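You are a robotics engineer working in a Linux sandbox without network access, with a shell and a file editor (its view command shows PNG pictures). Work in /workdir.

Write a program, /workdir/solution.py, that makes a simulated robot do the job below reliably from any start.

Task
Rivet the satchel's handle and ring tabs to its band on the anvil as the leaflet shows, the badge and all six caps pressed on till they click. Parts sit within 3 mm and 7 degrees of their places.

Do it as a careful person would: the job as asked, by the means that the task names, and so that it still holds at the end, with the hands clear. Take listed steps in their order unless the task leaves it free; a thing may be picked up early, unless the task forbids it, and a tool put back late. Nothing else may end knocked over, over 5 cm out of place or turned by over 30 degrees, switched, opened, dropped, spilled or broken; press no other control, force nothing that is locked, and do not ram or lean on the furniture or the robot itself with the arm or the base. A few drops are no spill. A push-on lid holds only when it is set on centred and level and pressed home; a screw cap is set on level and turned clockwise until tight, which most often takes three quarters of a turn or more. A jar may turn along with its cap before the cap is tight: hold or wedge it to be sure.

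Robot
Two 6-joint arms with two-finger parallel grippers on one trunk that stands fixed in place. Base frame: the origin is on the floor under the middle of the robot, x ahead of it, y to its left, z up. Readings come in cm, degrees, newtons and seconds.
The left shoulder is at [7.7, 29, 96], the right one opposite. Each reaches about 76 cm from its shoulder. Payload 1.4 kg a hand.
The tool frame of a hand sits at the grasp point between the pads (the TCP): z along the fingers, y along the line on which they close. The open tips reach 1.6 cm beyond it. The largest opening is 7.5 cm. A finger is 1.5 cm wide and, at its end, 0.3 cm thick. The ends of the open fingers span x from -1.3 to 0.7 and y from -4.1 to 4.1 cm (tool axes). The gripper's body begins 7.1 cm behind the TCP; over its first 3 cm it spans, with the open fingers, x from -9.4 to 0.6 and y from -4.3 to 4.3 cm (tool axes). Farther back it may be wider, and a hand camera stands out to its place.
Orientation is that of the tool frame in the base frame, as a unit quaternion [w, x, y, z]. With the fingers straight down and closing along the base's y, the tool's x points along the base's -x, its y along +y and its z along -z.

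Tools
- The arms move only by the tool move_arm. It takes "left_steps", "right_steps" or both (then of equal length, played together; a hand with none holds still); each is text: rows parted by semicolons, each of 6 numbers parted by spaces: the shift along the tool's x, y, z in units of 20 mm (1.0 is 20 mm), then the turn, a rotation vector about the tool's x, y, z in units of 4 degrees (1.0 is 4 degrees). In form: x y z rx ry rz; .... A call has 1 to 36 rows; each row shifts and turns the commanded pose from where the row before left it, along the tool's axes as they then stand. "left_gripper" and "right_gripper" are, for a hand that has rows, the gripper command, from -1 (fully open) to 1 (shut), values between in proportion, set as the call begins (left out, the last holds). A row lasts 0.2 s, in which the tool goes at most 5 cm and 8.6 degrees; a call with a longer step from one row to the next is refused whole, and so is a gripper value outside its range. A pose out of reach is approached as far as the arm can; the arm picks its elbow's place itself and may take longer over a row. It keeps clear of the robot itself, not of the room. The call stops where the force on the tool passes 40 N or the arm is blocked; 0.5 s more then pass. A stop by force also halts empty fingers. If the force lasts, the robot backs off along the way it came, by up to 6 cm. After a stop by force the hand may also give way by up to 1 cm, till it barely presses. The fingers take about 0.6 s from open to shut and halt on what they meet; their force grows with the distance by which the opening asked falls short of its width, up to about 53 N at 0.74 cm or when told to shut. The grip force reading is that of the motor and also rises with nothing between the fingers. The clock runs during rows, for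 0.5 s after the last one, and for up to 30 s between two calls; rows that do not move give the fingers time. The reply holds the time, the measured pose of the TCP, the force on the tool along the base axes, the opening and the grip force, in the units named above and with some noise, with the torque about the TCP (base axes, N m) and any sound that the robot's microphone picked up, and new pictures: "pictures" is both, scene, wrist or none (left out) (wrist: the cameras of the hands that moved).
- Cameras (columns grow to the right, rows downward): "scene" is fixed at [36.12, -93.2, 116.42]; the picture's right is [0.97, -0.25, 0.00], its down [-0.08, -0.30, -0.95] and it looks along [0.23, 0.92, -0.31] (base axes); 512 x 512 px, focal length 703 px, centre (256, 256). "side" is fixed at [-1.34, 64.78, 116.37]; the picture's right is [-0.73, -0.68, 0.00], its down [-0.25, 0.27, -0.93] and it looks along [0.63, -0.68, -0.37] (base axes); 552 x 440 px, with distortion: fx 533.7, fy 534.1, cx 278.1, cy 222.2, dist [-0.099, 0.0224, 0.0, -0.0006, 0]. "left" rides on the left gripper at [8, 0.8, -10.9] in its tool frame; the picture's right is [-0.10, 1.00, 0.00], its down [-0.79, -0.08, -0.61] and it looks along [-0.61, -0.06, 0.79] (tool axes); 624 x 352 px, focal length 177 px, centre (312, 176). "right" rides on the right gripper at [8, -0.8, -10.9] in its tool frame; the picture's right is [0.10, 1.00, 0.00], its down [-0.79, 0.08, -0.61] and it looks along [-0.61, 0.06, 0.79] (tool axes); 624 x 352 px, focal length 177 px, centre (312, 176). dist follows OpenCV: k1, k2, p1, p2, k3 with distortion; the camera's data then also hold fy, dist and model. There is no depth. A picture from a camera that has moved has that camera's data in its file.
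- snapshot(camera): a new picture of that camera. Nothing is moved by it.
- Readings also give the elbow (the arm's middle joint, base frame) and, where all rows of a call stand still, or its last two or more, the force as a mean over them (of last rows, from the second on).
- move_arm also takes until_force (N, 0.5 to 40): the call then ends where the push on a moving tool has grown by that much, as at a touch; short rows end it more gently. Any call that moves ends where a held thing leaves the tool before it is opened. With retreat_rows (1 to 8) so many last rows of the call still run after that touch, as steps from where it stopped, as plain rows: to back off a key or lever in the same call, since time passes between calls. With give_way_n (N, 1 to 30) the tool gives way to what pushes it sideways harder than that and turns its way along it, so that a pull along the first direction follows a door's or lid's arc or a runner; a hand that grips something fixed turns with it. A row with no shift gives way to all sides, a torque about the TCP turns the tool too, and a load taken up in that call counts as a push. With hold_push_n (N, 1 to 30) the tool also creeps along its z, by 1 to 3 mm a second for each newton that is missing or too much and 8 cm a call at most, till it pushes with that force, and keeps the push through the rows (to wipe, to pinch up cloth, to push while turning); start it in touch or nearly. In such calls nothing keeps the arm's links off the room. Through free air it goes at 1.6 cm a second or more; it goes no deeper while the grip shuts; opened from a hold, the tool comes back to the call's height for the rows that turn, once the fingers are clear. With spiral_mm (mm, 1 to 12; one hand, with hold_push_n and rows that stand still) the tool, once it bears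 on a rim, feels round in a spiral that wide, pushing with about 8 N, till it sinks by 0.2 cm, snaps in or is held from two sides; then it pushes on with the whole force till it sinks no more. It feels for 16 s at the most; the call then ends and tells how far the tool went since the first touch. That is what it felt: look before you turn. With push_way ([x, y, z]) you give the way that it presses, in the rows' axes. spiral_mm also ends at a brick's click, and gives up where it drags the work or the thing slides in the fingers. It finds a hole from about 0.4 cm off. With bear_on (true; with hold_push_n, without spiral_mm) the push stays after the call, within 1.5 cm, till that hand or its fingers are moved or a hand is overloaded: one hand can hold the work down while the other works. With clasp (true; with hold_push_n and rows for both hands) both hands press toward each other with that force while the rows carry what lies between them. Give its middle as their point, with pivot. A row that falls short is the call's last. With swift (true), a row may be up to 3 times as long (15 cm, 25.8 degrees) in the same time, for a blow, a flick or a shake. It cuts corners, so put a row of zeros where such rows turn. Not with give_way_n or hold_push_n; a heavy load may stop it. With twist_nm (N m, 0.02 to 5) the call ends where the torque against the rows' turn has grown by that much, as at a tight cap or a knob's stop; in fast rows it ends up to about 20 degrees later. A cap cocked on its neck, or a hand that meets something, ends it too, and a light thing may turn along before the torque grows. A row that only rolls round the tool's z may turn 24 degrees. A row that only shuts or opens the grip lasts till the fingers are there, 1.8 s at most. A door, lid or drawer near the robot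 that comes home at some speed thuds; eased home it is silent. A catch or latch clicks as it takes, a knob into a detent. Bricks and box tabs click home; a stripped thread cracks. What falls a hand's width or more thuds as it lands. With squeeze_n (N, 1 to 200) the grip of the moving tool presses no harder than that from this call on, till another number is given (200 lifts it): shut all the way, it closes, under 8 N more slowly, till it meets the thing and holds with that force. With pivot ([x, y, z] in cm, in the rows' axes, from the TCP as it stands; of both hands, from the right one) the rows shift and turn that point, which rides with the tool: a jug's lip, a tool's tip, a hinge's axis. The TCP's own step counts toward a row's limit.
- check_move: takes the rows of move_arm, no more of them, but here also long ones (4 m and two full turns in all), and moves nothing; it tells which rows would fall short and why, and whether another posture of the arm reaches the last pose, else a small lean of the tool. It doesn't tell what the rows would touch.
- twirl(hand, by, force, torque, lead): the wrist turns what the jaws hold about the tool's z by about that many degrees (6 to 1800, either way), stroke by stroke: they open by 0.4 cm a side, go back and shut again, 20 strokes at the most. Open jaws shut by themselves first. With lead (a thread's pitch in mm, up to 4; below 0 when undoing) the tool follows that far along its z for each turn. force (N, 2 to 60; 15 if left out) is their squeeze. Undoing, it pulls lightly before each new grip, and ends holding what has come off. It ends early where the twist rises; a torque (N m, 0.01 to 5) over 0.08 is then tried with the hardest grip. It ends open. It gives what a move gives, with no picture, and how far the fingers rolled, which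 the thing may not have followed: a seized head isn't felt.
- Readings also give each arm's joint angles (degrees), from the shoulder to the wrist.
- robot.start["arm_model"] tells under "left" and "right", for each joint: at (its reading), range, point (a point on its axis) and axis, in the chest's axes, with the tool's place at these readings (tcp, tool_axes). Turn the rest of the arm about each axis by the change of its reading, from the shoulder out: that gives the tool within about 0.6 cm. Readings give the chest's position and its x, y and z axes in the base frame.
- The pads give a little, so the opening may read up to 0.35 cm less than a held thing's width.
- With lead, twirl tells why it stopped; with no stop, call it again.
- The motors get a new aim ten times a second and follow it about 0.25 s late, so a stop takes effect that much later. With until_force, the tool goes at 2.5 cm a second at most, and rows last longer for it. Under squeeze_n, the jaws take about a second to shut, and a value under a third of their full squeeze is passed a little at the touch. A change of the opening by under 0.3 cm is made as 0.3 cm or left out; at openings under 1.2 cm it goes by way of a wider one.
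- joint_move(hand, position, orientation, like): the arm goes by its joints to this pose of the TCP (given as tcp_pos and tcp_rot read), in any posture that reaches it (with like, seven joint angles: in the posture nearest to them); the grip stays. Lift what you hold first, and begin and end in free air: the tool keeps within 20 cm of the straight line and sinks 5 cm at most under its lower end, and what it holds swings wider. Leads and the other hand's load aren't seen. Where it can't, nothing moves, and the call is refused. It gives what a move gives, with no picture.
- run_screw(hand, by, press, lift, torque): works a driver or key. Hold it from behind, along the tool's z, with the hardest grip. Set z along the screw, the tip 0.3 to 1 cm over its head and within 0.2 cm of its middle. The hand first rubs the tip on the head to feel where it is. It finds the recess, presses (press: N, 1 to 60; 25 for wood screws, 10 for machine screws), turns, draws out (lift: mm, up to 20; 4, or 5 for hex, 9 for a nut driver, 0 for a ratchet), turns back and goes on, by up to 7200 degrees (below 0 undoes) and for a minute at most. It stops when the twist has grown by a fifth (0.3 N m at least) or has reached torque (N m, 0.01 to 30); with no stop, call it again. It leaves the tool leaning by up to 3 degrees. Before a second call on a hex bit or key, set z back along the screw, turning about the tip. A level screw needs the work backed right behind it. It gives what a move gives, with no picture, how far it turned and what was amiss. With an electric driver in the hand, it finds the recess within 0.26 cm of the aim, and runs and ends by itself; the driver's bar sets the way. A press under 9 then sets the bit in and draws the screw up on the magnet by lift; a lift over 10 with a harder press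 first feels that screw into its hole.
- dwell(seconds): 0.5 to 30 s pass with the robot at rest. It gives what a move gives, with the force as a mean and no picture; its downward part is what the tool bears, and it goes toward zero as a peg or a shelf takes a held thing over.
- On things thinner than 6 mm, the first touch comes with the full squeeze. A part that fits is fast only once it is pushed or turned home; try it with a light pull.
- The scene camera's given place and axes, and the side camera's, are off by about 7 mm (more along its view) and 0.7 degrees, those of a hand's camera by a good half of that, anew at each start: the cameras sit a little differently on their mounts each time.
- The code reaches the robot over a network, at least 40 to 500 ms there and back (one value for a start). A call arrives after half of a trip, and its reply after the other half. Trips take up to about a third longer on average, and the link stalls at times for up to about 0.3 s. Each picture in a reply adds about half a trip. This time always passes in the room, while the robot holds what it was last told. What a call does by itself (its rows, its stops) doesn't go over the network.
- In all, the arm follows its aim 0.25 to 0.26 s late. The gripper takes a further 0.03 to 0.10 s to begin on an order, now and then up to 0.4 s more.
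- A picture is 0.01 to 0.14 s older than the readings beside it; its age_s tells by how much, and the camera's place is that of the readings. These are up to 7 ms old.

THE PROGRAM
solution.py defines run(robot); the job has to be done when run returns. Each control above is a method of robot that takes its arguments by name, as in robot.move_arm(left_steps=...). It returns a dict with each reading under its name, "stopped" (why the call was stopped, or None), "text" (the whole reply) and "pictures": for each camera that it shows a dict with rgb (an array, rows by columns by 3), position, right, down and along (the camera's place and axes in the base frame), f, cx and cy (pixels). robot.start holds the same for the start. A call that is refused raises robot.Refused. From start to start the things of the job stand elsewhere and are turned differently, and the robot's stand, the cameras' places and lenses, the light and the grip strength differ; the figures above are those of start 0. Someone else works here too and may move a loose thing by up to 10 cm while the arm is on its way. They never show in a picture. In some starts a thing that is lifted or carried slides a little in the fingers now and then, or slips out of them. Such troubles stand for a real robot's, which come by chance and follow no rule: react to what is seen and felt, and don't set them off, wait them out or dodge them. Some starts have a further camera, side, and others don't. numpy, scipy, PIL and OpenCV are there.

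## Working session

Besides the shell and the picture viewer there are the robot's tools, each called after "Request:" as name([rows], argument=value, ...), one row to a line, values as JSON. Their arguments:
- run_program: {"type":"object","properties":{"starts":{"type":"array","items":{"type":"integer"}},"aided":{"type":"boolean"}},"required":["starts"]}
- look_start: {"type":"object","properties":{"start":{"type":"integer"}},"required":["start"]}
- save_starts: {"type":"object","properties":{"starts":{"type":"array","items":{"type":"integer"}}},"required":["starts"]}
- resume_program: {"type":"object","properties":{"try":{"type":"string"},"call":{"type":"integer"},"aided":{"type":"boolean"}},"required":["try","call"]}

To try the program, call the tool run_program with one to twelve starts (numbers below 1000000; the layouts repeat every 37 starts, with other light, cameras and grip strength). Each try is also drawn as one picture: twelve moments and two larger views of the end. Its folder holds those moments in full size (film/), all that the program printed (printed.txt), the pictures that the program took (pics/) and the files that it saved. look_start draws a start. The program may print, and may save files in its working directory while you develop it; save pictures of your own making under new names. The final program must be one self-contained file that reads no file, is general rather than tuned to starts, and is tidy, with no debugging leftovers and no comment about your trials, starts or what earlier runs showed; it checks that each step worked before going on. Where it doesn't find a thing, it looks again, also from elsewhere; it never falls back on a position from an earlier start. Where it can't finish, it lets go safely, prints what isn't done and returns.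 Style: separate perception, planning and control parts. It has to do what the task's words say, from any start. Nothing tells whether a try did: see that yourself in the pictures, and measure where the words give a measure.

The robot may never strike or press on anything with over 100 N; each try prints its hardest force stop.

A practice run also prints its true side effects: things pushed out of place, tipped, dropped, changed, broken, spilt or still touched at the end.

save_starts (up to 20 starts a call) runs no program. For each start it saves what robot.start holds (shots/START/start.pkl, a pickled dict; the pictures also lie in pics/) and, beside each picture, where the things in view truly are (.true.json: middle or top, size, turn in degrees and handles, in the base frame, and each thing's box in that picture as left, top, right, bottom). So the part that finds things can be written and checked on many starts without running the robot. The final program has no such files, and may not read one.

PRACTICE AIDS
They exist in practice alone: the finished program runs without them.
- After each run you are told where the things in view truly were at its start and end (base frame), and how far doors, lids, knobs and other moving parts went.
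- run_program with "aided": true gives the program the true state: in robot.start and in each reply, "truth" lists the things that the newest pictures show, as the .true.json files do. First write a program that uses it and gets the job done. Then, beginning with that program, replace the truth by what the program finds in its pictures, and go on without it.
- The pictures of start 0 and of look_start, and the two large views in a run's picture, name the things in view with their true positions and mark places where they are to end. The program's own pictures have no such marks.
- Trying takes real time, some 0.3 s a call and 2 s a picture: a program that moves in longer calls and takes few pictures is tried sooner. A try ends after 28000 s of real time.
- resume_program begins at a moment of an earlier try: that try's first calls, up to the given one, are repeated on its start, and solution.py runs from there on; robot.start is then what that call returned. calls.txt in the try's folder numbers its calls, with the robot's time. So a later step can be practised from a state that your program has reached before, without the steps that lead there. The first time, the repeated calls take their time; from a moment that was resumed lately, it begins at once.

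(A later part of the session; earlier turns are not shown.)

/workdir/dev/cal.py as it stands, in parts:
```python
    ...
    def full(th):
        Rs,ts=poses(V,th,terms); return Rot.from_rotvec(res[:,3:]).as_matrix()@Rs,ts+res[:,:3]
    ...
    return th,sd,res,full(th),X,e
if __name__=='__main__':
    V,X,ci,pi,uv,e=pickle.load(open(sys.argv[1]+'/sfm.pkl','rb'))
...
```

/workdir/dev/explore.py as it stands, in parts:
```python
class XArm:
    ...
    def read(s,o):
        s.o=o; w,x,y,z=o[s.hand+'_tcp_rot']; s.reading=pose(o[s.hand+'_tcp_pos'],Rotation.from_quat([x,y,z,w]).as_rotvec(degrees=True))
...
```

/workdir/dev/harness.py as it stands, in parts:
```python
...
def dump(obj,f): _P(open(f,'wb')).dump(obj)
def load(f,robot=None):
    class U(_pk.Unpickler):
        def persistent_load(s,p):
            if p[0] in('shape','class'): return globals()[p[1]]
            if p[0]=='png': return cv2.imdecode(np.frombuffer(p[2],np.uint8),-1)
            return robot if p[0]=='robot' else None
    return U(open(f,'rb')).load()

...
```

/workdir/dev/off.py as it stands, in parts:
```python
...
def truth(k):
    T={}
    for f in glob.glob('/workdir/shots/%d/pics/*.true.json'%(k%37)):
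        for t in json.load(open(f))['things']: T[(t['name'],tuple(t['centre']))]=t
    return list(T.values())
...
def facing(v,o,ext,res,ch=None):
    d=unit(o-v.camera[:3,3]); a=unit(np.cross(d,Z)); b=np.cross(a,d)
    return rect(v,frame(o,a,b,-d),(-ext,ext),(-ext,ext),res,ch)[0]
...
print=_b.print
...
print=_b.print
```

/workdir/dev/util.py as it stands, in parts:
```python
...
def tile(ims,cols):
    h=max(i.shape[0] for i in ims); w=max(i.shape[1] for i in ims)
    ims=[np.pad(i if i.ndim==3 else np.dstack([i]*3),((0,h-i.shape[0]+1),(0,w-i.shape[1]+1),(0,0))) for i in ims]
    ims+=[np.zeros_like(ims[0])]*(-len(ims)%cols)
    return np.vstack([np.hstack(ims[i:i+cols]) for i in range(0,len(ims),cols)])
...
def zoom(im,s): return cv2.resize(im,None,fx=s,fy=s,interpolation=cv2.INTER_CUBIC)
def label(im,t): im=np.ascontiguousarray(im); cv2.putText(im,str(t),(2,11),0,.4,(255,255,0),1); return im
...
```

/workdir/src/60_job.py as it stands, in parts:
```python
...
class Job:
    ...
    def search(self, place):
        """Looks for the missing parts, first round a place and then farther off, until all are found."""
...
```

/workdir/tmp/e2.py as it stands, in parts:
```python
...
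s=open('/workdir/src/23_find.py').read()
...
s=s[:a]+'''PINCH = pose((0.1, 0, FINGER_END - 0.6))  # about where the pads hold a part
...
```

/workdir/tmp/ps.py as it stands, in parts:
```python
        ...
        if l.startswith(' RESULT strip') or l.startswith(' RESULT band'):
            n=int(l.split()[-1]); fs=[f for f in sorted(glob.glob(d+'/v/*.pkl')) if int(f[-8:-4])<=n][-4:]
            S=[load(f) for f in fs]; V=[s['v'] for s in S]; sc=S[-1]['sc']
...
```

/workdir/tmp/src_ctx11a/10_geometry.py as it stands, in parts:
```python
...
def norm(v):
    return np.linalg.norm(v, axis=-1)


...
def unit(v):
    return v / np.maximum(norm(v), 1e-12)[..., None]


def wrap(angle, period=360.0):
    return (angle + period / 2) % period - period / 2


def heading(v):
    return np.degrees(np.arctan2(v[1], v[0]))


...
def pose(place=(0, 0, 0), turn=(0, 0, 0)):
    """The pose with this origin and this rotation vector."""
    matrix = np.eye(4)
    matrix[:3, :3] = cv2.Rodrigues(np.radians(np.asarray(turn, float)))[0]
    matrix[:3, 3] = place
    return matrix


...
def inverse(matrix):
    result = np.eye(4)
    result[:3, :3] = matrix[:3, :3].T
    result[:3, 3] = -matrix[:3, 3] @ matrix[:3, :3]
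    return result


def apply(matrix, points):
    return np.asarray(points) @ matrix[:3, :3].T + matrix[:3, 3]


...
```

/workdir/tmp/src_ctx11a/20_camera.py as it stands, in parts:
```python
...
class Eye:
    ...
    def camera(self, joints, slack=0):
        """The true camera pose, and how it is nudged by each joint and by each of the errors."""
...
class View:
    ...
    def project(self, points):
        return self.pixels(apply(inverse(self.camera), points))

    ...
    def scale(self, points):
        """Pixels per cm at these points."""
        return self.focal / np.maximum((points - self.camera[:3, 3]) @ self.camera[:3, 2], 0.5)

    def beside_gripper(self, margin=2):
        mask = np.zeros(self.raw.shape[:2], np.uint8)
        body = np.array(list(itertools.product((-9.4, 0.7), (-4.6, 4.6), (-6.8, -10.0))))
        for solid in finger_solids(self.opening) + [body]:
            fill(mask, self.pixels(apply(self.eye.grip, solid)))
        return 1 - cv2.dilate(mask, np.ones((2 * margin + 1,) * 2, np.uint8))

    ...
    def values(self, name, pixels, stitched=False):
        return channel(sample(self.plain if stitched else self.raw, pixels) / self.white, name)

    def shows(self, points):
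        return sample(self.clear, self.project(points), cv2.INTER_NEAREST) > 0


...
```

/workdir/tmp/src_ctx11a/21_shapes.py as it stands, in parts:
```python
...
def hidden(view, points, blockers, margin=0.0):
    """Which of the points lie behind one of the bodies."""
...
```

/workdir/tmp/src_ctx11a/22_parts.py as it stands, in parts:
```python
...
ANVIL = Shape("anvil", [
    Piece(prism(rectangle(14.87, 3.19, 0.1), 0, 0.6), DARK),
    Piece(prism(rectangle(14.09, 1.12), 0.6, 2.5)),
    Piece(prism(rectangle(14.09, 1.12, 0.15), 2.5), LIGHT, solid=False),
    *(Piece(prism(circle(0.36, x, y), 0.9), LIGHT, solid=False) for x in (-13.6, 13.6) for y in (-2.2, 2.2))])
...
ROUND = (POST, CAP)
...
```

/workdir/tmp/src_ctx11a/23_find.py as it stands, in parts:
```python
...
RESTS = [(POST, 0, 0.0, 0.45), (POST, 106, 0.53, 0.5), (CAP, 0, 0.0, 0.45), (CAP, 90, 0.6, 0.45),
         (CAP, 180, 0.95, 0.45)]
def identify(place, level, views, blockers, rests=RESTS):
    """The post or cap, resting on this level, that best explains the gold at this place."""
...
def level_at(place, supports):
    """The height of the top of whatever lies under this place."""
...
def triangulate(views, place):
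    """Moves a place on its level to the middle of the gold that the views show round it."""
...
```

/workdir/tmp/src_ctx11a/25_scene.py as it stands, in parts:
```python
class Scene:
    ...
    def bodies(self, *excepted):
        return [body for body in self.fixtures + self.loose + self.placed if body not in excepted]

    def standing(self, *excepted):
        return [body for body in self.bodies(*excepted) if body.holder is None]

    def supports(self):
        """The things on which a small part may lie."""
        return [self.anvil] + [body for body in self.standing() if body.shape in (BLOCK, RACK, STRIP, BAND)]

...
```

```bash
cd /workdir && cat dev/off.py; cat > tmp/rng.py <<'E'
exec(open('/workdir/dev/off.py').read())
import collections
R=collections.defaultdict(list)
for k in range(37):
    T=truth(k); an=[t for t in T if 'anvil' in t['name']]
    if not an: print(k,'no anvil',set(t['name'] for t in T)); continue
    a=an[0]; 
    yaw=wrap(a['yaw']-90,180)
    B=pose(a['centre'],yaw*Z)
    for t in T: R[t['name']].append((*apply(inverse(B),t['centre'])[:2],*t['centre'][:2],k))
for n,v in R.items():
    v=np.array(v); print('%-22s n%3d bench x %6.1f..%5.1f y %6.1f..%5.1f | base x %5.1f..%5.1f y %6.1f..%5.1f'%(n,len(v),*[f(v[:,i]) for i in range(4) for f in (np.min,np.max)]))
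E
python3 tmp/rng.py
```

```text
import sys; sys.path.insert(0,'/workdir/dev')
from util import *
for f in sorted(glob.glob('/workdir/src/*.py')): exec(compile(open(f).read(),f,'exec'))
def getviews(run):
    L=loadlog(run); st=L[0][2]; eyes={h:Eye(h,st) for h in('left','right')}
    V=[View(eyes[h],o) for n,k,o in L[1:] for h in o.get('pictures',{}) if h in eyes]
    return L,eyes,V
def truth(k):
    T={}
    for f in glob.glob('/workdir/shots/%d/pics/*.true.json'%(k%37)):
        for t in json.load(open(f))['things']: T[(t['name'],tuple(t['centre']))]=t
    return list(T.values())
def rect(v,T,ea,eb,res,ch=None):
    A,B=np.meshgrid(np.arange(ea[0],ea[1],res)+res/2,np.arange(eb[1],eb[0],-res)-res/2)
    uv=v.project(apply(T,np.dstack([A,B,0*A])))
    return sample(v.raw if ch is None else channel(v.raw/v.white,ch),uv,cv2.INTER_CUBIC),sample(v.clear,uv,cv2.INTER_NEAREST)
S9=[0,1,2,3,4,5,8,14,17,22,28,35]
def draw(v,bodies,s=3,box=None,blockers=(),found=True,reach=2):
    im=zoom(v.raw,s).copy(); U=[]
    for b in bodies:
        for look,P,uv,n in outline_samples(v,b,blockers):
            U.append(uv)
            for p in uv: cv2.circle(im,tuple(((p+.5)*s-.5).round().astype(int)),0 if s<6 else 1,(255,0,0),-1)
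    if box is not None:
        if np.isscalar(box):
            c=np.vstack(U).mean(0) if U else v.project(outer_frame(v,bodies[0])[:3,3]); c=np.clip(c,box,[624-box,352-box]); box=(c[0]-box,c[1]-box,c[0]+box,c[1]+box)
        x0,y0,x1,y1=[int(a)*s for a in box]; im=im[y0:y1,x0:x1]
    return im
def calib(V):
    eyes=list({v.eye:0 for v in V})
    marks,S=calibrate_on_spots(V); A=Body(ANVIL,Plan(V,.25,(22,-36),(72,42)).search(*PATTERNS[ANVIL])[0][1],(1,1,.0,0,0,2))
    for r in (4,3): adjust([trace(v,A,r) for v in V],[A],tolerance=r/2)
    for r in (3,2,1.5,1.5):
        T=[trace(v,A,r,noise=1) for v in V]; adjust(S+T,[A]+marks,V,eyes,tolerance=r/3)
    return A,marks,S,T
def facing(v,o,ext,res,ch=None):
    d=unit(o-v.camera[:3,3]); a=unit(np.cross(d,Z)); b=np.cross(a,d)
    return rect(v,frame(o,a,b,-d),(-ext,ext),(-ext,ext),res,ch)[0]
def nearest(V,p,k):
    return sorted([v for v in V if v.shows(p+np.array([[1,1,0],[-1,-1,0],[1,-1,1],[-1,1,1]])*.7).all()],key=lambda v:-v.scale(p))[:k]
def loadC(k):
    C=pickle.load(open('/workdir/tmp/C.pkl','rb'))[k]; L,eyes,V=getviews('/workdir/runs/010_start%d'%k)
    for h in eyes: eyes[h].errors=C['errors'][h]; eyes[h].grip=C['grip'][h]
    for v,s in zip(V,C['slack']): v.slack=s; v.update()
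    return eyes,V,Body(ANVIL,C['anvil'],(1,1,0,0,0,2))
def tr(k,name): return [t for t in truth(k) if name in t['name']]
def blend(V,F,ea,eb,res,power=6,top=None):
    A,B=np.meshgrid(np.arange(ea[0],ea[1],res)+res/2,np.arange(eb[1],eb[0],-res)-res/2); P=apply(F,np.dstack([A,B,0*A])); tot=wt=0
    for v in V:
        uv=v.project(P); d=v.camera[:3,3]-P; w=sample(cv2.erode(v.clear,np.ones((5,5))),uv,cv2.INTER_NEAREST)*(v.scale(P)/10*np.clip(unit(d)@F[:3,2],0,1))**power*(((P-v.camera[:3,3])@v.camera[:3,2])>2)
        tot=tot+w[...,None]*sample(v.raw,uv,cv2.INTER_CUBIC)/v.white; wt=wt+w
    return tot/np.maximum(wt,1e-12)[...,None]
def ticks(im,ea,eb,res):
    im=np.ascontiguousarray(im)
    for a in range(int(np.ceil(ea[0])),int(ea[1])+1):
        x=int((a-ea[0])/res); cv2.line(im,(x,0),(x,6 if a%5 else 14),(255,255,0))
    for b in range(int(np.ceil(eb[0])),int(eb[1])+1):
        y=int((eb[1]-b)/res); cv2.line(im,(0,y),(6 if b else 14,y),(255,255,0))
    return im
SHAPES={s.name:s for s in (ANVIL,STRIP,BAND,RACK,HANDLE,TAB,BADGE,STAND,POST,CAP,BLOCK)}
def loadB(k):
    eyes,V,A=loadC(k); C=pickle.load(open('/workdir/tmp/C.pkl','rb'))[k]
    return eyes,V,[Body(SHAPES[n],p,s) for n,p,s in C['bodies']]
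def infront(v,b,sc=5): return b.shape.radius>5 or (v.shows(b.place) and v.scale(b.place)>sc and (b.place-v.camera[:3,3])@v.camera[:3,2]>3)
exec(open('/workdir/dev/harness.py').read())
print=_b.print
exec(open('/workdir/dev/dbg.py').read())
print=_b.print
0 no anvil {'rivet post', 'stiffening strip', 'leather handle', 'ring tab', 'rivet cap', 'leather band'}
1 no anvil {'rivet post', 'stiffening strip', 'leather handle', 'ring tab', 'rivet cap', 'leather band'}
2 no anvil {'rivet post', 'stiffening strip', 'leather handle', 'ring tab', 'rivet cap', 'leather band'}
3 no anvil {'rivet post', 'stiffening strip', 'leather handle', 'ring tab', 'rivet cap', 'leather band'}
4 no anvil {'rivet post', 'stiffening strip', 'leather handle', 'ring tab', 'rivet cap', 'leather band'}
5 no anvil {'rivet post', 'stiffening strip', 'leather handle', 'ring tab', 'rivet cap', 'leather band'}
6 no anvil {'rivet post', 'stiffening strip', 'leather handle', 'ring tab', 'rivet cap', 'leather band'}
7 no anvil {'rivet post', 'stiffening strip', 'leather handle', 'ring tab', 'rivet cap', 'leather band'}
8 no anvil {'rivet post', 'stiffening strip', 'leather handle', 'ring tab', 'rivet cap', 'leather band'}
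9 no anvil {'rivet post', 'stiffening strip', 'leather handle', 'ring tab', 'rivet cap', 'leather band'}
10 no anvil {'rivet post', 'stiffening strip', 'leather handle', 'ring tab', 'rivet cap', 'leather band'}
11 no anvil {'rivet post', 'stiffening strip', 'leather handle', 'ring tab', 'rivet cap', 'leather band'}
12 no anvil {'rivet post', 'stiffening strip', 'leather handle', 'ring tab', 'rivet cap', 'leather band'}
13 no anvil {'rivet post', 'stiffening strip', 'leather handle', 'ring tab', 'rivet cap', 'leather band'}
14 no anvil {'rivet post', 'stiffening strip', 'leather handle', 'ring tab', 'rivet cap', 'leather band'}
15 no anvil {'strap rest', 'rivet post', 'badge rest', 'stiffening strip', 'oval badge', 'leather handle', 'ring tab', 'rivet cap', 'rivet block', 'leather band'}
16 no anvil {'rivet post', 'stiffening strip', 'leather handle', 'ring tab', 'rivet cap', 'leather band'}
17 no anvil {'rivet post', 'stiffening strip', 'leather handle', 'ring tab', 'rivet cap', 'leather band'}
18 no anvil {'rivet post', 'stiffening strip', 'leather handle', 'ring tab', 'rivet cap', 'leather band'}
19 no anvil {'rivet post', 'stiffening strip', 'oval badge', 'leather handle', 'ring tab', 'rivet cap', 'leather band'}
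20 no anvil {'rivet post', 'stiffening strip', 'leather handle', 'ring tab', 'rivet cap', 'leather band'}
21 no anvil {'rivet post', 'stiffening strip', 'leather handle', 'ring tab', 'rivet cap', 'leather band'}
22 no anvil {'rivet post', 'stiffening strip', 'leather handle', 'ring tab', 'rivet cap', 'leather band'}
23 no anvil {'rivet post', 'stiffening strip', 'leather handle', 'ring tab', 'rivet cap', 'leather band'}
24 no anvil {'rivet post', 'stiffening strip', 'leather handle', 'ring tab', 'rivet cap', 'leather band'}
25 no anvil {'rivet post', 'comb shelf', 'badge rest', 'stiffening strip', 'oval badge', 'leather handle', 'ring tab', 'rivet cap', 'leather band'}
26 no anvil {'rivet post', 'stiffening strip', 'leather handle', 'ring tab', 'rivet cap', 'leather band'}
27 no anvil {'rivet post', 'stiffening strip', 'leather handle', 'ring tab', 'rivet cap', 'leather band'}
28 no anvil {'rivet post', 'stiffening strip', 'leather handle', 'ring tab', 'rivet cap', 'leather band'}
29 no anvil {'rivet post', 'stiffening strip', 'leather handle', 'ring tab', 'rivet cap', 'leather band'}
30 no anvil {'rivet post', 'stiffening strip', 'leather handle', 'ring tab', 'rivet cap', 'leather band'}
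31 no anvil {'rivet post', 'stiffening strip', 'leather handle', 'ring tab', 'rivet cap', 'leather band'}
32 no anvil {'rivet post', 'stiffening strip', 'leather handle', 'ring tab', 'rivet cap', 'leather band'}
33 no anvil {'rivet post', 'stiffening strip', 'leather handle', 'ring tab', 'rivet cap', 'leather band'}
34 no anvil {'rivet post', 'stiffening strip', 'leather handle', 'ring tab', 'rivet cap', 'leather band'}
35 no anvil {'rivet post', 'stiffening strip', 'leather handle', 'ring tab', 'rivet cap', 'leather band'}
36 no anvil {'rivet post', 'stiffening strip', 'leather handle', 'ring tab', 'rivet cap', 'leather band'}
```

```bash
cd /workdir && cat > tmp/rng.py <<'E'
exec(open('/workdir/dev/off.py').read())
import collections,re
A={}
for f in sorted(glob.glob('/workdir/runs/*/dev.txt')):
    k=int(f.split('start')[1].split('/')[0].split('_')[0])%37
    m=re.search(r'^ANVIL \[\s*(\S+)\s+(\S+)\s+\S+\s*\] (\S+)',open(f).read(),re.M)
    if m: A[k]=[float(x) for x in m.groups()]
print(sorted(A)); 
for k in sorted(A): print(k,A[k],end='; ')
print()
R=collections.defaultdict(list)
for k in range(37):
    T=truth(k)
    B=pose((*A[k][:2],74),(A[k][2]-90)*Z) if k in A else np.full((4,4),np.nan)
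    for t in T: R[t['name']].append((*apply(inverse(B),t['centre'])[:2],*t['centre'][:2],k))
for n,v in R.items():
    v=np.array(v); print('%-22s n%3d bench x %6.1f..%5.1f y %6.1f..%5.1f | base x %5.1f..%5.1f y %6.1f..%5.1f'%(n,len(v),*[f(v[:,i]) for i in range(4) for f in (np.nanmin,np.nanmax)]))
E
python3 tmp/rng.py 2>/dev/null
```

```text
[0, 1, 2, 3, 4, 5, 6, 8, 9, 10, 13, 15, 16, 21, 25, 31]
0 [51.71, -1.72, 89.8]; 1 [41.76, 8.96, 90.0]; 2 [46.44, 8.87, 89.6]; 3 [46.5, 9.12, 90.3]; 4 [47.34, -6.09, 90.0]; 5 [56.85, 3.84, 90.0]; 6 [42.29, 13.97, 89.8]; 8 [41.6, 14.53, 90.5]; 9 [46.98, 9.28, 90.4]; 10 [42.56, -6.03, 89.8]; 13 [42.42, 4.5, 90.4]; 15 [46.56, 9.05, 90.0]; 16 [36.8, 3.61, 89.6]; 21 [46.99, -6.51, 89.6]; 25 [57.52, -3.22, 44.5]; 31 [56.47, 9.21, 89.9]; 
stiffening strip       n 37 bench x  -10.5..  5.4 y   25.0.. 32.3 | base x  31.3.. 71.3 y   21.3.. 44.6
leather band           n 37 bench x  -10.2..  4.2 y   18.4.. 25.8 | base x  30.0.. 66.7 y   14.6.. 38.0
rivet post             n207 bench x  -19.2.. 15.2 y  -32.4..  9.9 | base x  19.6.. 71.3 y  -38.4.. 27.9
leather handle         n 37 bench x  -17.2.. 18.0 y  -16.5..  4.9 | base x  43.5.. 72.9 y  -17.6.. 13.7
ring tab               n 74 bench x  -18.3.. 19.7 y  -25.4.. 36.2 | base x  20.6.. 69.3 y  -31.5.. 46.8
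rivet cap              n192 bench x  -18.0.. 20.8 y  -30.0.. 13.1 | base x  19.2.. 69.0 y  -36.4.. 21.6
oval badge             n  3 bench x   -8.1.. -7.5 y  -13.1.. -5.4 | base x  27.3.. 48.4 y   -4.0.. -1.7
strap rest             n  1 bench x   -6.5.. -6.5 y   24.2.. 24.2 | base x  40.1.. 40.1 y   33.3.. 33.3
badge rest             n  2 bench x   -8.1.. -7.5 y  -13.1.. -5.4 | base x  38.5.. 48.4 y   -4.0.. -1.7
rivet block            n  1 bench x   -5.6.. -5.6 y  -24.4..-24.4 | base x  41.0.. 41.0 y  -15.3..-15.3
comb shelf             n  1 bench x   20.1.. 20.1 y  -66.2..-66.2 | base x  24.4.. 24.4 y  -64.0..-64.0
```

```bash
cd /workdir && grep -n "EXAMINED cap \[26.2  6.1" -B32 -A3 runs/045_start6/dev.txt | cut -c1-170; ls runs/045_start6/v | sed -n '330,420p' | tr '\n' ' '; cat tmp/r1.py; cat tmp/z1.py; cat dev/util.py
```

```text
461-RELAY cap [ 55.9 -10.1  74.9]->[26.3  6.  74.7] right cost 0.3 tilt 51->27 az 60->-30 at [ 0.3 -0.   0.3] tilt 180 -> 102
462-  gold 0.81 post [ 56.  -10.2  74.5] t106 0.92
463- seen [ 0.07  0.04 -0.   -0.    0.   -0.  ] [1.0] None
464-  belies 23 0.91
465- at grasp err [ 0.04  0.08  0.05  0.06 -0.15 -0.01] [0.01 0.08 0.18]
466- shut w 1.14 of 1.12 []
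467-  in hand [-0.03 -0.18  0.    0.01  0.94  0.  ] w 1.14 T-est [0.22 0.28 0.  ] t180/179
468-  belies 12 0.50
469-  in hand [0.92, 0.92] [0. 0. 0. 0. 0. 0.] w 1.14 T-est [ 0.56  0.23 -0.25] t104/102
470-  in hand [0.92, 0.92] [0. 0. 0. 0. 0. 0.] w 1.14 T-est [ 0.53  0.2  -0.22] t104/102
471-EXAMINED cap [26.3  6.2 74.7] t102 0.00 -> cap [26.4  6.1 74.7] t89 0.85 T [26.6, 6.4, 74.6] y-119 t90
472-RELAY cap [26.4  6.1 74.7]->[32.3  2.  74.6] right cost 1.0 tilt 9->9 az -39->105 at [0.4 0.  0.4] tilt 90 -> 90
473-  gold 0.90 post [26.2  6.3 74.2] t0 0.96
474- seen [-0.05  0.03 -0.   -0.   -0.    0.4 ] [1.0] T [26.6, 6.4, 74.6] y-119 t90
475-  belies 20 1.00
476- at grasp err [-0.   -0.06  0.22 -0.    0.26 -0.24] [ 0.36 -2.13  6.98]
477- shut w 1.22 of 1.12 []
478-  in hand [ 0.02 -0.01 -0.    0.01  0.48 -0.  ] w 1.22 T-est [ 0.59 -0.02 -0.14] t90/89
479-  belies 12 1.00
480-  in hand [0.45, 0.82] [-0.08  0.   -0.01 -0.01 -1.01  0.  ] w 1.14 T-est [ 0.42  0.06 -0.16] t90/91
481-  in hand [0.73, 1.0] [0. 0. 0. 0. 0. 0.] w 1.14 T-est [ 0.39  0.19 -0.18] t89/88
482-EXAMINED cap [32.3  1.9 74.6] t89 0.00 -> cap [32.3  2.1 74.7] t89 0.89 T [32.9, 1.6, 74.6] y14 t90
483-RELAY cap [32.3  2.1 74.7]->[26.3  6.  74.3] right cost 1.9 tilt 39->27 az 94->-30 at [ 0.  -0.   0.1] tilt 90 -> 24
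484-  gold 0.92 cap [32.3  2.4 74.1] t0 0.95
485- seen [-0.04  0.31  0.01 -0.   -0.    1.2 ] [1.0] T [32.9, 1.6, 74.6] y14 t90
486-  belies 22 1.00
487- at grasp err [ 0.09 -0.04  0.13  0.01  0.12 -0.47] [ 0.27 -3.49  6.47]
488- shut w 1.16 of 1.12 []
489-  in hand [-0.13 -0.04 -0.01 -0.01  0.94  0.  ] w 1.16 T-est [ 0.46 -0.17 -0.07] t90/89
490-  belies 11 1.00
491-  in hand [1.0, 1.0] [0. 0. 0. 0. 0. 0.] w 1.14 T-est [ 0.64  0.12 -0.16] t26/24
492-  in hand [0.73, 0.8] [0. 0. 0. 0. 0. 0.] w 1.14 T-est [ 0.66  0.15 -0.15] t26/23
493:EXAMINED cap [26.2  6.1 74.3] t24 0.00 -> cap [26.3  5.6 74.6] t90 0.89 T [27.1, 6.0, 74.5] y-167 t0
494-RELAY cap [26.3  5.6 74.6]->[26.3  6.  74.3] left cost 2.5 tilt 39->27 az -115->-15 at [0.  0.  0.1] tilt 90 -> 24
495-  gold 0.90 cap [26.7  5.9 74. ] t0 0.94
496- seen [ 0.39  0.37 -0.    0.   -0.   -0.52] [0.86, 1.0, 0.95, 0.95] T [27.1, 6.0, 74.5] y-167 t0
exec(open('/workdir/dev/off.py').read())
import io,time
from multiprocessing import Pool
def one(f):
    global print
    lines=[]; print=lambda *a,**k: lines.append(a)
    k=int(f.split('start')[1].split('/')[0])
    try: S=load(f)
    except Exception as e: return f+' '+repr(e)
    sc=S['sc']; T=truth(k); V=S['V']
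    for v in V: v.clear=v.beside_gripper()
    old=[b for b in sc.loose if b.shape in ROUND]
    off=np.median([np.array(min([t for t in T if t['name']==_TN[b.shape.name]] or [dict(centre=[0,0,0])],key=lambda t:norm(np.array(t['centre'])-b.place))['centre'])-apply(b.pose,b.shape.middle) for b in sc.loose],0)
    sc.loose=[b for b in sc.loose if b.shape not in ROUND]; t0=time.process_time()
    new=find_rivets(Plan(V,sc.bench,[sc.anvil]),sc.supports(),sc.standing(),[]); dt=time.process_time()-t0
    L=[t for t in T if t['name'] in('rivet post','rivet cap')]; o=[]; sco=dict(zip([x.split(' t')[0] for x in lines[-1][1]],lines[-1][1]))
    for i,b in enumerate(new):
        c=apply(b.pose,b.shape.middle)+off; t=min(L,key=lambda t:norm(np.array(t['centre'])-c)); e=np.array(t['centre'])-c
        d=sco['%s %s'%(b.shape.name,b.place.round(1))]
        if norm(e)>1.5:
            if not any(norm(b.place-x.place)<1 for x in old) or len(L)==12: o.append('#%d EXTRA %s'%(i,d))
        elif norm(e[:2])>.45 or t['name']!=_TN[b.shape.name] or abs(t['tilt']-tilt_of(b.pose))>30: o.append('#%d %s = %s t%d %s'%(i,d,t['name'][6:],t['tilt'],e.round(1)))
    miss=['%s%s'%(t['name'][6:],(np.array(t['centre'])-off).round(1)) for t in L if min(norm(apply(b.pose,b.shape.middle)+off-t['centre']) for b in new)>1.5]
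    return '%s old %d new %d %.0fs rej %s | %s | MISS %s'%(f.split('/')[3],len(old),len(new),dt,[(l[1][:2].round().astype(int).tolist(),l[2]) for l in lines[:-1] if l[2]>.4],'; '.join(o),miss)
with Pool(2) as p:
    for l in p.imap(one,[f for a in sys.argv[1:] for f in sorted(glob.glob('/workdir/runs/'+a+'/survey.pkl'))]): _b.print(l)
exec(open('/workdir/dev/off.py').read())
# zoom on a place on the anvil: RUN along half n...
ims=[]; al=float(sys.argv[2]); h=int(sys.argv[3])
for n in map(int,sys.argv[4:]):
    S=load('/workdir/runs/%s/v/%04d.pkl'%(sys.argv[1],n)); v=S['v']; sc=S['sc']
    c=np.clip(v.project(sc.on_anvil(al,.6)[:3,3]),h,[624-h,352-h]); s=max(1,300//(2*h))
    ims.append(label(draw(v,[],s=s,box=(c[0]-h,c[1]-h,c[0]+h,c[1]+h)),n))
out(tile(ims,4))
import pickle, cv2, numpy as np, glob, json, os, sys, time
np.set_printoptions(precision=3,suppress=True,linewidth=170)
def loadlog(run):
    L=pickle.load(open(run+'/log.pkl','rb'))
    for n,k,o in L:
        for p in o.get('pictures',{}).values(): p['rgb']=cv2.imdecode(p['rgb'],1)
    return L
def tile(ims,cols):
    h=max(i.shape[0] for i in ims); w=max(i.shape[1] for i in ims)
    ims=[np.pad(i if i.ndim==3 else np.dstack([i]*3),((0,h-i.shape[0]+1),(0,w-i.shape[1]+1),(0,0))) for i in ims]
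    ims+=[np.zeros_like(ims[0])]*(-len(ims)%cols)
    return np.vstack([np.hstack(ims[i:i+cols]) for i in range(0,len(ims),cols)])
def out(im,f='tmp/a.png'): cv2.imwrite('/workdir/'+f,im[...,::-1] if im.ndim==3 else im)
def u8(a,lo=0,hi=1): return np.clip((a-lo)/(hi-lo)*255,0,255).astype(np.uint8)
def zoom(im,s): return cv2.resize(im,None,fx=s,fy=s,interpolation=cv2.INTER_CUBIC)
def label(im,t): im=np.ascontiguousarray(im); cv2.putText(im,str(t),(2,11),0,.4,(255,255,0),1); return im
def pic(d,n,h):
    k=sum(1 for l in open('/workdir/runs/%s/log.txt'%d) if l.startswith('## ') and 'pictures' in l and int(l.split()[1])<=n)
    F=sorted(glob.glob('/workdir/runs/%s/pics/*.png'%d)); F=[f for f in F if '/000_' not in f]
    return cv2.imread(F[k-1])
```

```bash
cd /workdir && cat > tmp/ex.py <<'E'
exec(open('/workdir/dev/off.py').read())
# gather groups of consecutive looking views, with the loose rivets that they show closely
import re
def groups(d):
    G=[];cur=[];last=-9
    for f in sorted(glob.glob(d+'/v/*.pkl')):
        S=load(f); v=S['v']; n=int(f[-8:-4])
        ok=abs(v.opening-5)<.15 and S['held'] is None and S.get('truth')
        if cur and (not ok or n-last>4): G.append(cur); cur=[]
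        if ok: cur.append((n,S)); last=n
    if cur: G.append(cur)
    return G
def cases(d):
    out=[]
    try: G=groups(d)
    except Exception as e: _b.print(d,repr(e)); return []
    for g in G:
        seen=[]
        for i in range(len(g)):
            for t in g[i][1]['truth']:
                if t['name'] not in('rivet cap','rivet post') or t['centre'][2]>76.2: continue
                c=np.array(t['centre'])
                if any(norm(c-s)<.5 for s in seen): continue
                seen.append(c)
                W=[(n,S) for n,S in g if S['v'].scale(c)>12 and (c-S['v'].camera[:3,3])@S['v'].camera[:3,2]>3 and S['v'].shows(c+np.array([[1,1,0],[-1,-1,0],[1,-1,1],[-1,1,1]])*.6).all()]
                if len(W)>=3:
                    W=W[:3]; sc=W[-1][1]['sc']
                    out.append(dict(run=d[-11:].strip('/'),n=[n for n,_ in W],t=t,V=[S['v'] for _,S in W],sc=sc,T=[[x for x in S['truth'] if norm(np.array(x['centre'])-c)<.6] for _,S in W]))
    return out
from multiprocessing import Pool
def one(d):
    C=cases(d); dump(C,'/workdir/tmp/ex/%s.pkl'%d.split('/')[-1]); return d,len(C)
os.makedirs('/workdir/tmp/ex',exist_ok=True)
with Pool(2) as p:
    for r in p.imap(one,[d for a in sys.argv[1:] for d in sorted(glob.glob('/workdir/runs/'+a))]): _b.print(r[0][-11:],r[1],end='; ')
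E
time python3 tmp/ex.py '04[0-5]_start*'
```

```text
/040_start0 27; /040_start1 4; 040_start13 8; 040_start16 9; /040_start2 23; 040_start25 6; /040_start3 15; 040_start31 15; /040_start4 16; /040_start5 29; /040_start8 9; /040_start9 6; /041_start0 0; /041_start1 0; /042_start0 26; /042_start1 38; 042_start16 12; /042_start2 28; 042_start21 16; 042_start25 25; /042_start3 24; 042_start31 39; /042_start4 12; /042_start5 23; /042_start8 51; /042_start9 21; /043_start0 0; 043_start21 0; /043_start8 0; 044_start31 0; 045_start10 14; 045_start13 5; 045_start15 11; /045_start3 22; /045_start6 14; /045_start9 7; 
real	0m39.732s
user	1m8.005s
sys	0m3.232s
```

```bash
cd /workdir && cat > tmp/ex2.py <<'E'
exec(open('/workdir/dev/off.py').read())
import collections
C=[c for f in sorted(glob.glob('/workdir/tmp/ex/*.pkl')) for c in load(f)]
cls=lambda t:(t['name'][6:],int(round(t['tilt']/90)*90) if t['name']=='rivet cap' else 105*(t['tilt']>50))
print(collections.Counter(cls(c['t']) for c in C))
ims=[]
def patch(c):
    p=np.array(c['t']['centre']); V=c['V']
    for v in V: v.clear=v.beside_gripper()
    b=min([b for b in c['sc'].bodies() if b.shape in ROUND] ,key=lambda b:norm(b.place-p),default=None)
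    q=triangulate(V,triangulate(V,p))
    return [label(zoom(facing(v,q,1.1,.04),2),'%s t%d'%(c['run'][2:].replace('start',''),c['t']['tilt']) if v is V[0] else c['n'][0] if v is V[1] else '') for v in V]
rng=np.random.default_rng(0)
for want,k in ((('cap',0),8),(('cap',90),10),(('cap',180),9)):
    L=[c for c in C if cls(c['t'])==want]
    L.sort(key=lambda c:-min(v.scale(np.array(c['t']['centre'])) for v in c['V']))
    if want[1]==0: L=[c for c in L if c['run']=='045_start6' and c['n'][0]>800]+L
    for c in L[:k]: ims+=patch(c)
out(tile(ims,9))
E
python3 tmp/ex2.py
```

```text
Counter({('cap', 0): 303, ('post', 0): 161, ('post', 105): 48, ('cap', 180): 30, ('cap', 90): 13})
```

View /workdir/tmp/a.png

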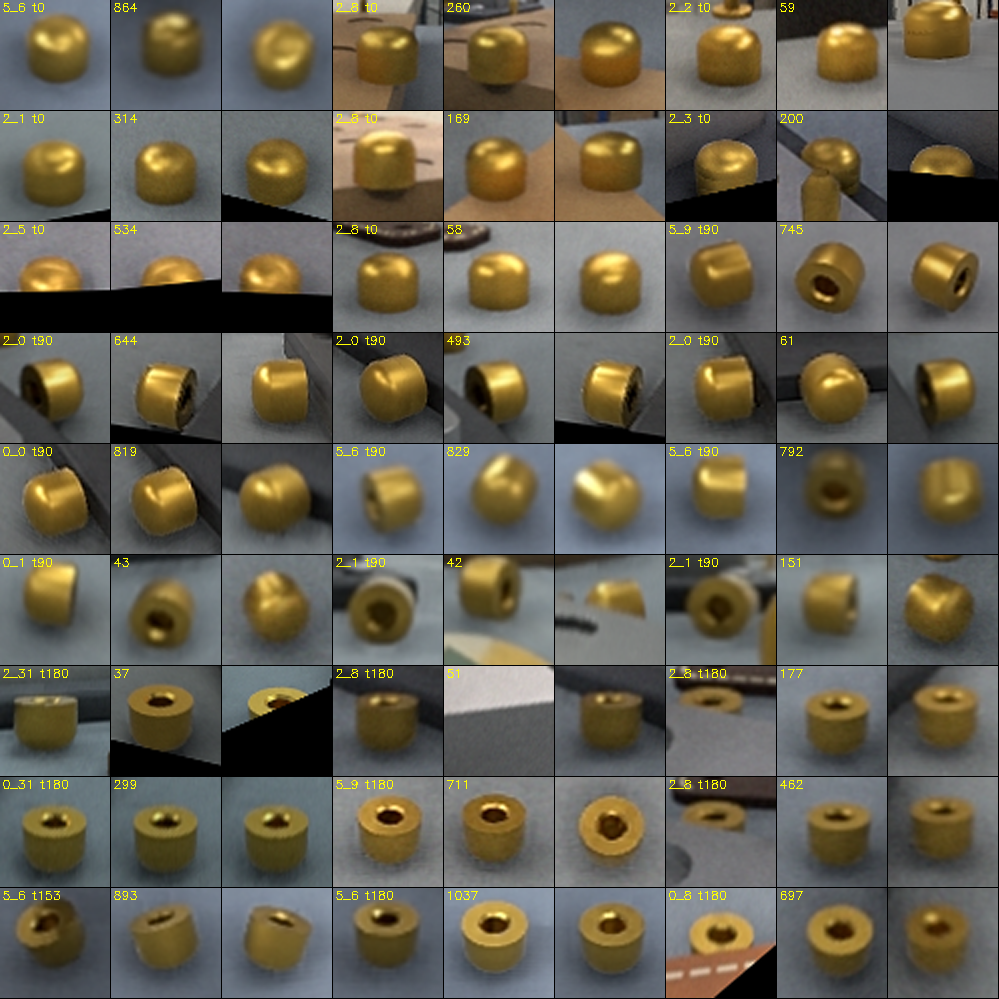

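```bash
cd /workdir && cat > tmp/ex3.py <<'E'
exec(open('/workdir/dev/off.py').read())
import collections
from multiprocessing import Pool
C=[c for f in sorted(glob.glob('/workdir/tmp/ex/*.pkl')) for c in load(f)]
cls=lambda t:(t['name'][6:],int(round(t['tilt']/90)*90) if t['name']=='rivet cap' else 106*(t['tilt']>50))
def one(i):
    c=C[i]; V=c['V']; sc=c['sc']; p=np.array(c['t']['centre'])
    for v in V: v.clear=v.beside_gripper()
    blockers=[b for b in sc.standing() if b.shape not in ROUND or norm(apply(b.pose,b.shape.middle)-p)>1.6]
    level=level_at(p,sc.supports())
    if abs(level+.6-p[2])>.45: return None
    q=np.r_[p[:2],level+.45]; q=triangulate(V,triangulate(V,q))
    probes=q+.55*np.array([X,-X,Y,-Y,Z,0*Z])
    if any(hidden(v,probes,blockers).any() for v in V): return None
    if min(v.values('gold',v.project(q)) for v in V)<.1: return None
    R=[identify(q,level,V,blockers,[r]) for r in RESTS]
    return i,R
if __name__=='__main__':
    with Pool(2) as p: O=[o for o in p.map(one,range(len(C))) if o]
    M=collections.defaultdict(list)
    for i,R in O:
        c=C[i]; k=[(r[0].name,r[1]) for r in RESTS].index(cls(c['t'])); s=np.array([r[0] for r in R]); mg=s[k]-np.delete(s,k).max()
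        M[cls(c['t'])].append((mg,s[k]))
        p=np.array(c['t']['centre']); D=[unit((v.camera[:3,3]-p)*[1,1,0]) for v in c['V']]
        if mg<.015: print(i,c['run'],c['n'],cls(c['t']),'t',c['t']['tilt'],s.round(2),'scale',[int(v.scale(p)) for v in c['V']],'az',[int(heading(d)) for d in D])
    for k,v in M.items(): v=np.array(v); print(k,len(v),'margin',np.percentile(v[:,0],[0,5,25,50]).round(2),'score',np.percentile(v[:,1],[0,5,25,50]).round(2))
E
time python3 tmp/ex3.py
```

```text
24 040_start0 [819, 847, 858] ('cap', 90) t 90 [0.53 0.72 0.93 0.91 0.92] scale [15, 18, 14] az [-114, -118, -137]
112 040_start4 [432, 434, 436] ('post', 106) t 84 [0.4  0.6  0.6  0.66 0.62] scale [19, 20, 16] az [127, -163, 95]
116 040_start4 [618, 621, 623] ('post', 106) t 83 [0.46 0.66 0.65 0.71 0.57] scale [14, 22, 24] az [-118, 148, 122]
117 040_start4 [618, 621, 623] ('post', 106) t 84 [0.5  0.59 0.6  0.63 0.69] scale [16, 16, 17] az [-129, 131, 112]
126 040_start5 [32, 36, 52] ('cap', 0) t 0 [0.58 0.77 0.97 1.04 0.88] scale [12, 18, 13] az [101, 121, 69]
127 040_start5 [41, 43, 85] ('cap', 0) t 0 [0.64 0.92 0.92 0.89 0.85] scale [12, 12, 12] az [-158, 173, -159]
198 042_start1 [44, 62, 96] ('cap', 0) t 0 [0.18 0.51 0.52 0.71 0.74] scale [17, 14, 21] az [46, -1, -58]
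199 042_start1 [55, 58, 93] ('cap', 0) t 0 [0.56 0.71 0.88 0.87 0.86] scale [27, 24, 14] az [101, -36, 96]
218 042_start1 [241, 244, 247] ('cap', 0) t 0 [0.5  0.67 0.83 0.9  0.88] scale [25, 24, 14] az [101, -37, 59]
220 042_start1 [264, 267, 269] ('cap', 0) t 0 [0.47 0.73 0.95 0.95 0.81] scale [18, 20, 27] az [94, -87, -154]
232 042_start16 [48, 67, 69] ('post', 0) t 0 [0.72 0.62 0.56 0.78 0.54] scale [12, 33, 12] az [149, 155, 104]
237 042_start16 [327, 329, 332] ('cap', 0) t 0 [0.33 0.43 0.62 0.87 0.73] scale [20, 13, 12] az [-104, -46, 147]
250 042_start2 [59, 62, 98] ('cap', 0) t 0 [0.37 0.51 0.6  0.68 0.63] scale [23, 21, 27] az [88, -33, 96]
258 042_start2 [782, 785, 787] ('post', 106) t 105 [0.23 0.4  0.48 0.67 0.52] scale [32, 17, 15] az [93, -174, 141]
259 042_start2 [782, 785, 787] ('post', 106) t 105 [0.25 0.38 0.51 0.51 0.52] scale [24, 22, 16] az [80, -179, 130]
262 042_start2 [782, 785, 787] ('cap', 0) t 0 [0.2  0.46 0.65 0.75 0.63] scale [22, 20, 12] az [93, 170, 132]
266 042_start2 [887, 890, 892] ('post', 106) t 105 [0.27 0.45 0.5  0.57 0.58] scale [32, 17, 15] az [93, -172, 141]
269 042_start2 [887, 890, 892] ('cap', 0) t 0 [0.17 0.49 0.64 0.74 0.64] scale [22, 19, 12] az [93, 172, 132]
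283 042_start21 [244, 248, 250] ('cap', 0) t 0 [0.55 0.69 0.69 0.88 0.91] scale [50, 13, 13] az [150, -87, -109]
291 042_start25 [40, 54, 106] ('cap', 0) t 0 [0.31 0.69 0.74 0.86 0.75] scale [17, 12, 12] az [70, -74, -75]
293 042_start25 [51, 54, 83] ('cap', 0) t 0 [0.54 0.74 0.96 0.92 0.95] scale [15, 23, 18] az [177, -109, 123]
343 042_start31 [41, 55, 58] ('cap', 0) t 0 [0.47 0.78 0.91 0.9  0.9 ] scale [18, 30, 14] az [138, 172, -122]
373 042_start31 [838, 853, 868] ('cap', 180) t 180 [0.43 0.93 0.91 0.85 0.88] scale [12, 14, 14] az [-76, -83, -83]
388 042_start5 [47, 49, 51] ('cap', 0) t 0 [0.42 0.69 0.74 0.68 0.74] scale [16, 15, 14] az [131, -159, -117]
393 042_start5 [504, 506, 511] ('cap', 0) t 0 [0.28 0.63 0.72 0.69 0.73] scale [16, 14, 15] az [98, 157, 174]
409 042_start5 [872, 874, 877] ('cap', 0) t 0 [0.59 0.77 0.93 0.94 0.88] scale [35, 13, 34] az [109, 61, -6]
420 042_start8 [61, 64, 130] ('cap', 0) t 0 [0.43 0.75 0.89 0.91 0.89] scale [25, 16, 24] az [150, -57, 150]
427 042_start8 [216, 218, 220] ('post', 0) t 0 [0.4  0.45 0.47 0.48 0.46] scale [13, 13, 12] az [-56, -112, -147]
438 042_start8 [399, 401, 417] ('cap', 0) t 0 [0.33 0.58 0.59 0.8  0.62] scale [14, 29, 14] az [-36, -109, 94]
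456 042_start8 [670, 672, 688] ('cap', 0) t 0 [0.35 0.61 0.66 0.84 0.73] scale [15, 29, 14] az [-36, -108, 95]
470 042_start9 [40, 43, 85] ('cap', 0) t 0 [0.33 0.72 0.76 0.77 0.76] scale [12, 17, 12] az [65, -107, 64]
541 045_start6 [864, 866, 869] ('cap', 0) t 0 [0.53 0.46 0.69 0.86 0.77] scale [19, 14, 15] az [-124, -28, 146]
543 045_start6 [940, 942, 945] ('cap', 180) t 153 [0.4  0.36 0.61 0.68 0.69] scale [17, 13, 16] az [-100, 159, 69]
544 045_start6 [969, 971, 974] ('cap', 180) t 180 [0.47 0.41 0.71 0.88 0.87] scale [17, 12, 16] az [-88, 178, 71]
545 045_start6 [999, 1001, 1004] ('cap', 180) t 180 [0.34 0.43 0.45 0.68 0.58] scale [16, 12, 21] az [-103, 163, -34]
('post', 0) 93 margin [-0.08  0.08  0.26  0.3 ] score [0.4  0.63 0.81 0.9 ]
('cap', 90) 11 margin [-0.02  0.01  0.07  0.11] score [0.77 0.78 0.9  0.94]
('cap', 0) 214 margin [-0.25 -0.07  0.04  0.06] score [0.52 0.73 0.91 0.95]
('post', 106) 14 margin [-0.27 -0.19 -0.09  0.07] score [0.38 0.39 0.59 0.68]
('cap', 180) 18 margin [-0.1  -0.05  0.05  0.11] score [0.58 0.67 0.92 0.97]
real	0m48.032s
user	1m17.885s
sys	0m1.339s
```

```bash
cd /workdir && sed -n 496,580p runs/045_start6/dev.txt | grep -v "^rivets\|STOCK\|ANVIL" | cut -c1-150
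```

```text
 seen [ 0.39  0.37 -0.    0.   -0.   -0.52] [0.86, 1.0, 0.95, 0.95] T [27.1, 6.0, 74.5] y-167 t0
  belies 22 1.00
 at grasp err [ 0.07 -0.01  0.08  0.03 -0.12  0.25] [0.54 0.13 0.37]
 shut w 1.13 of 1.12 []
  in hand [ 0.01 -0.09  0.01  0.01  0.48 -0.  ] w 1.13 T-est [ 0.2  -0.44 -0.04] t1/89
  belies 11 0.55
  in hand [0.55, 0.83] [0. 0. 0. 0. 0. 0.] w 1.13 T-est [ 0.61 -0.07 -0.63] t64/24
  in hand [0.82, 1.0] [0. 0. 0. 0. 0. 0.] w 1.13 T-est [ 0.61 -0.09 -0.53] t65/23
EXAMINED cap [26.1  6.  74.3] t24 0.00 -> cap [27.8  5.9 75. ] t179 0.85 T [28.2, 5.9, 74.5] y-137 t153
RELAY cap [27.8  5.9 75. ]->[34.3 10.  74.7] left cost 0.4 tilt 51->27 az -120->-135 at [0.3 0.  0.3] tilt 180 -> 102
  gold 0.91 post [28.1  6.1 74.6] t105 0.94
 seen [ 0.16  0.02 -0.01  0.    0.   -0.  ] [0.91] T [28.2, 5.9, 74.5] y-137 t153
  belies 22 0.91
 at grasp err [-0.01  0.01  0.05  0.05 -0.03 -0.07] [-0.42 -0.03  0.67]
 shut w 1.24 of 1.12 []
  in hand [ 0.02  0.12  0.01 -0.04  0.17  0.  ] w 1.24 T-est [ 0.25 -0.09 -0.01] t154/179
  belies 12 0.92
  in hand [0.75, 0.75] [0. 0. 0. 0. 0. 0.] w 1.24 T-est [ 0.14 -0.05 -0.15] t113/102
  in hand [0.83, 0.91] [0. 0. 0. 0. 0. 0.] w 1.24 T-est [ 0.24  0.08 -0.06] t112/102
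EXAMINED cap [34.2 10.1 74.7] t102 0.00 -> cap [34.6 11.1 75. ] t179 1.14 None
TROUBLE no cap can be taken up call 922
RELAY cap [34.6 11.1 75. ]->[32.3 -0.  74.7] right cost 0.3 tilt 51->27 az 60->120 at [0.3 0.  0.3] tilt 180 -> 102
  gold 0.83 post [35.  11.8 74.6] t106 0.90
 seen [ 0.37  0.77  0.02  0.   -0.    0.  ] [0.57, 0.95, 0.95, 1.0] None
  belies 22 1.00
 at grasp err [0.01 0.07 0.24 0.29 0.09 0.01] [-3.49 -4.83  6.78]
 shut w 0.00 of 1.12 []
  in hand [ 0.08 -0.21  0.01 -0.09 -0.04 -0.  ] w 0.0 T-est [-0.64 -1.34  0.04] t153/179
TROUBLE a cap is not where it should be call 936
EXAMINED cap [34.2 10.3 75. ] t179 0.00 -> cap [34.3 10.4 75. ] t179 0.91 T [34.5, 10.4, 74.5] y-123 t153
RELAY cap [34.3 10.4 75. ]->[32.3 -0.  74.7] right cost 0.3 tilt 51->27 az 60->120 at [0.3 0.  0.3] tilt 180 -> 102
  gold 0.95 cap [35.  11.9 74. ] t0 0.96
 seen [ 0.5   1.14 -0.    0.   -0.    0.  ] [0.45, 0.9, 0.71, 0.76] T [34.5, 10.4, 74.5] y-123 t153
  belies 21 0.90
 at grasp err [-0.02  0.16  0.2   0.37 -0.03  0.13] [-2.45 -4.24  5.17]
 shut w 0.00 of 1.12 []
  in hand [-0.02  0.16  0.    0.09 -0.03  0.  ] w 0.0 T-est [ 0.23 -1.06 -0.06] t180/179
TROUBLE a cap is not where it should be call 965
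EXAMINED cap [34.4 10.3 74.9] t179 0.00 -> cap [34.5 10.3 74.9] t179 1.09 T [34.7, 10.3, 74.5] y-127 t180
RELAY cap [34.5 10.3 74.9]->[32.3 -0.  74.7] right cost 0.4 tilt 51->27 az 60->120 at [0.3 0.  0.3] tilt 180 -> 102
  gold 0.87 post [34.9 11.2 74.6] t105 0.94
 seen [ 0.49  1.04  0.    0.   -0.    0.  ] [0.43, 1.0, 1.0, 0.95] T [34.7, 10.3, 74.5] y-127 t180
  belies 21 1.00
 at grasp err [ 0.08  0.11  0.23  0.33 -0.24  0.  ] [-2.26 -4.02  5.73]
 shut w 0.00 of 1.12 []
  in hand [-0.06  0.08 -0.01  0.23 -0.11  0.  ] w 0.0 T-est [ 0.04 -1.02 -0.06] t179/179
TROUBLE a cap is not where it should be call 995
EXAMINED cap [34.2 10.1 75.1] t179 0.00 -> cap [34.4 10.  75. ] t179 0.75 T [34.7, 10.0, 74.5] y-132 t180
RELAY cap [34.4 10.  75. ]->[28.3  2.  74.8] left cost 0.6 tilt 27->45 az -120->-120 at [ 0.  -0.   0.6] tilt 180 -> 108
  gold 1.05 cap [34.4 10.  75. ] t179 1.04
 seen [-0.04  0.01  0.    0.   -0.   -0.  ] [1.0] T [34.7, 10.0, 74.5] y-132 t180
  belies 17 1.00
 at grasp err [ 0.04  0.01  0.12  0.21 -0.03 -0.05] [-0.45 -0.18  2.57]
 shut w 1.12 of 1.12 []
  in hand [ 0.03 -0.12 -0.    0.05  0.82  0.  ] w 1.12 T-est [ 0.32  0.01 -0.03] t180/179
  belies 11 0.64
  in hand [1.0, 1.0] [0. 0. 0. 0. 0. 0.] w 1.1 T-est [ 0.39  0.04 -0.04] t107/107
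  in hand [1.0, 1.0] [0. 0. 0. 0. 0. 0.] w 1.1 T-est [ 0.45  0.02 -0.06] t107/108
EXAMINED cap [28.3  2.1 74.8] t108 0.00 -> cap [27.7  1.2 75. ] t179 1.14 T [28.1, 1.2, 74.5] y-141 t180
RELAY cap [27.7  1.2 75. ]->[32.3  8.  74.7] left cost 0.3 tilt 51->27 az -120->-120 at [ 0.3 -0.   0.3] tilt 180 -> 102
  gold 0.91 post [27.8  1.2 74.6] t105 0.96
 seen [ 0.   -0.05 -0.    0.   -0.    0.  ] [1.0] T [28.1, 1.2, 74.5] y-141 t180
  belies 22 1.00
 at grasp err [ 0.11  0.02  0.07 -0.36 -0.37  0.14] [-0.12 -0.09  0.48]
 shut w 1.10 of 1.12 []
  in hand [ 0.05 -0.2   0.02  0.01  1.42  0.  ] w 1.1 T-est [ 0.42  0.06 -0.02] t180/178
  belies 12 0.92
  in hand [1.0, 0.92] [0. 0. 0. 0. 0. 0.] w 1.1 T-est [ 0.32  0.05 -0.1 ] t103/102
  in hand [1.0, 1.0] [0. 0. 0. 0. 0. 0.] w 1.1 T-est [ 0.32  0.06 -0.03] t103/101
EXAMINED cap [32.3  7.9 74.7] t102 0.00 -> cap [32.1  7.9 74.6] t90 1.01 T [32.7, 8.3, 74.6] y148 t90
RELAY cap [32.1  7.9 74.6]->[26.3 30.  74.4] left cost 8.2 tilt 27->29 az -123->0 at [0.1 0.  0.1] tilt 90 -> 34
  gold 0.95 cap [32.4  8.5 74.6] t90 0.97
 seen [ 0.02 -0.06 -0.    0.   -0.    0.08] [1.0] T [32.7, 8.3, 74.6] y148 t90
  belies 21 1.00
 at grasp err [ 0.09 -0.02  0.06 -0.13 -0.    0.12] [-0.37  0.34  1.31]
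 shut w 1.10 of 1.12 []
```

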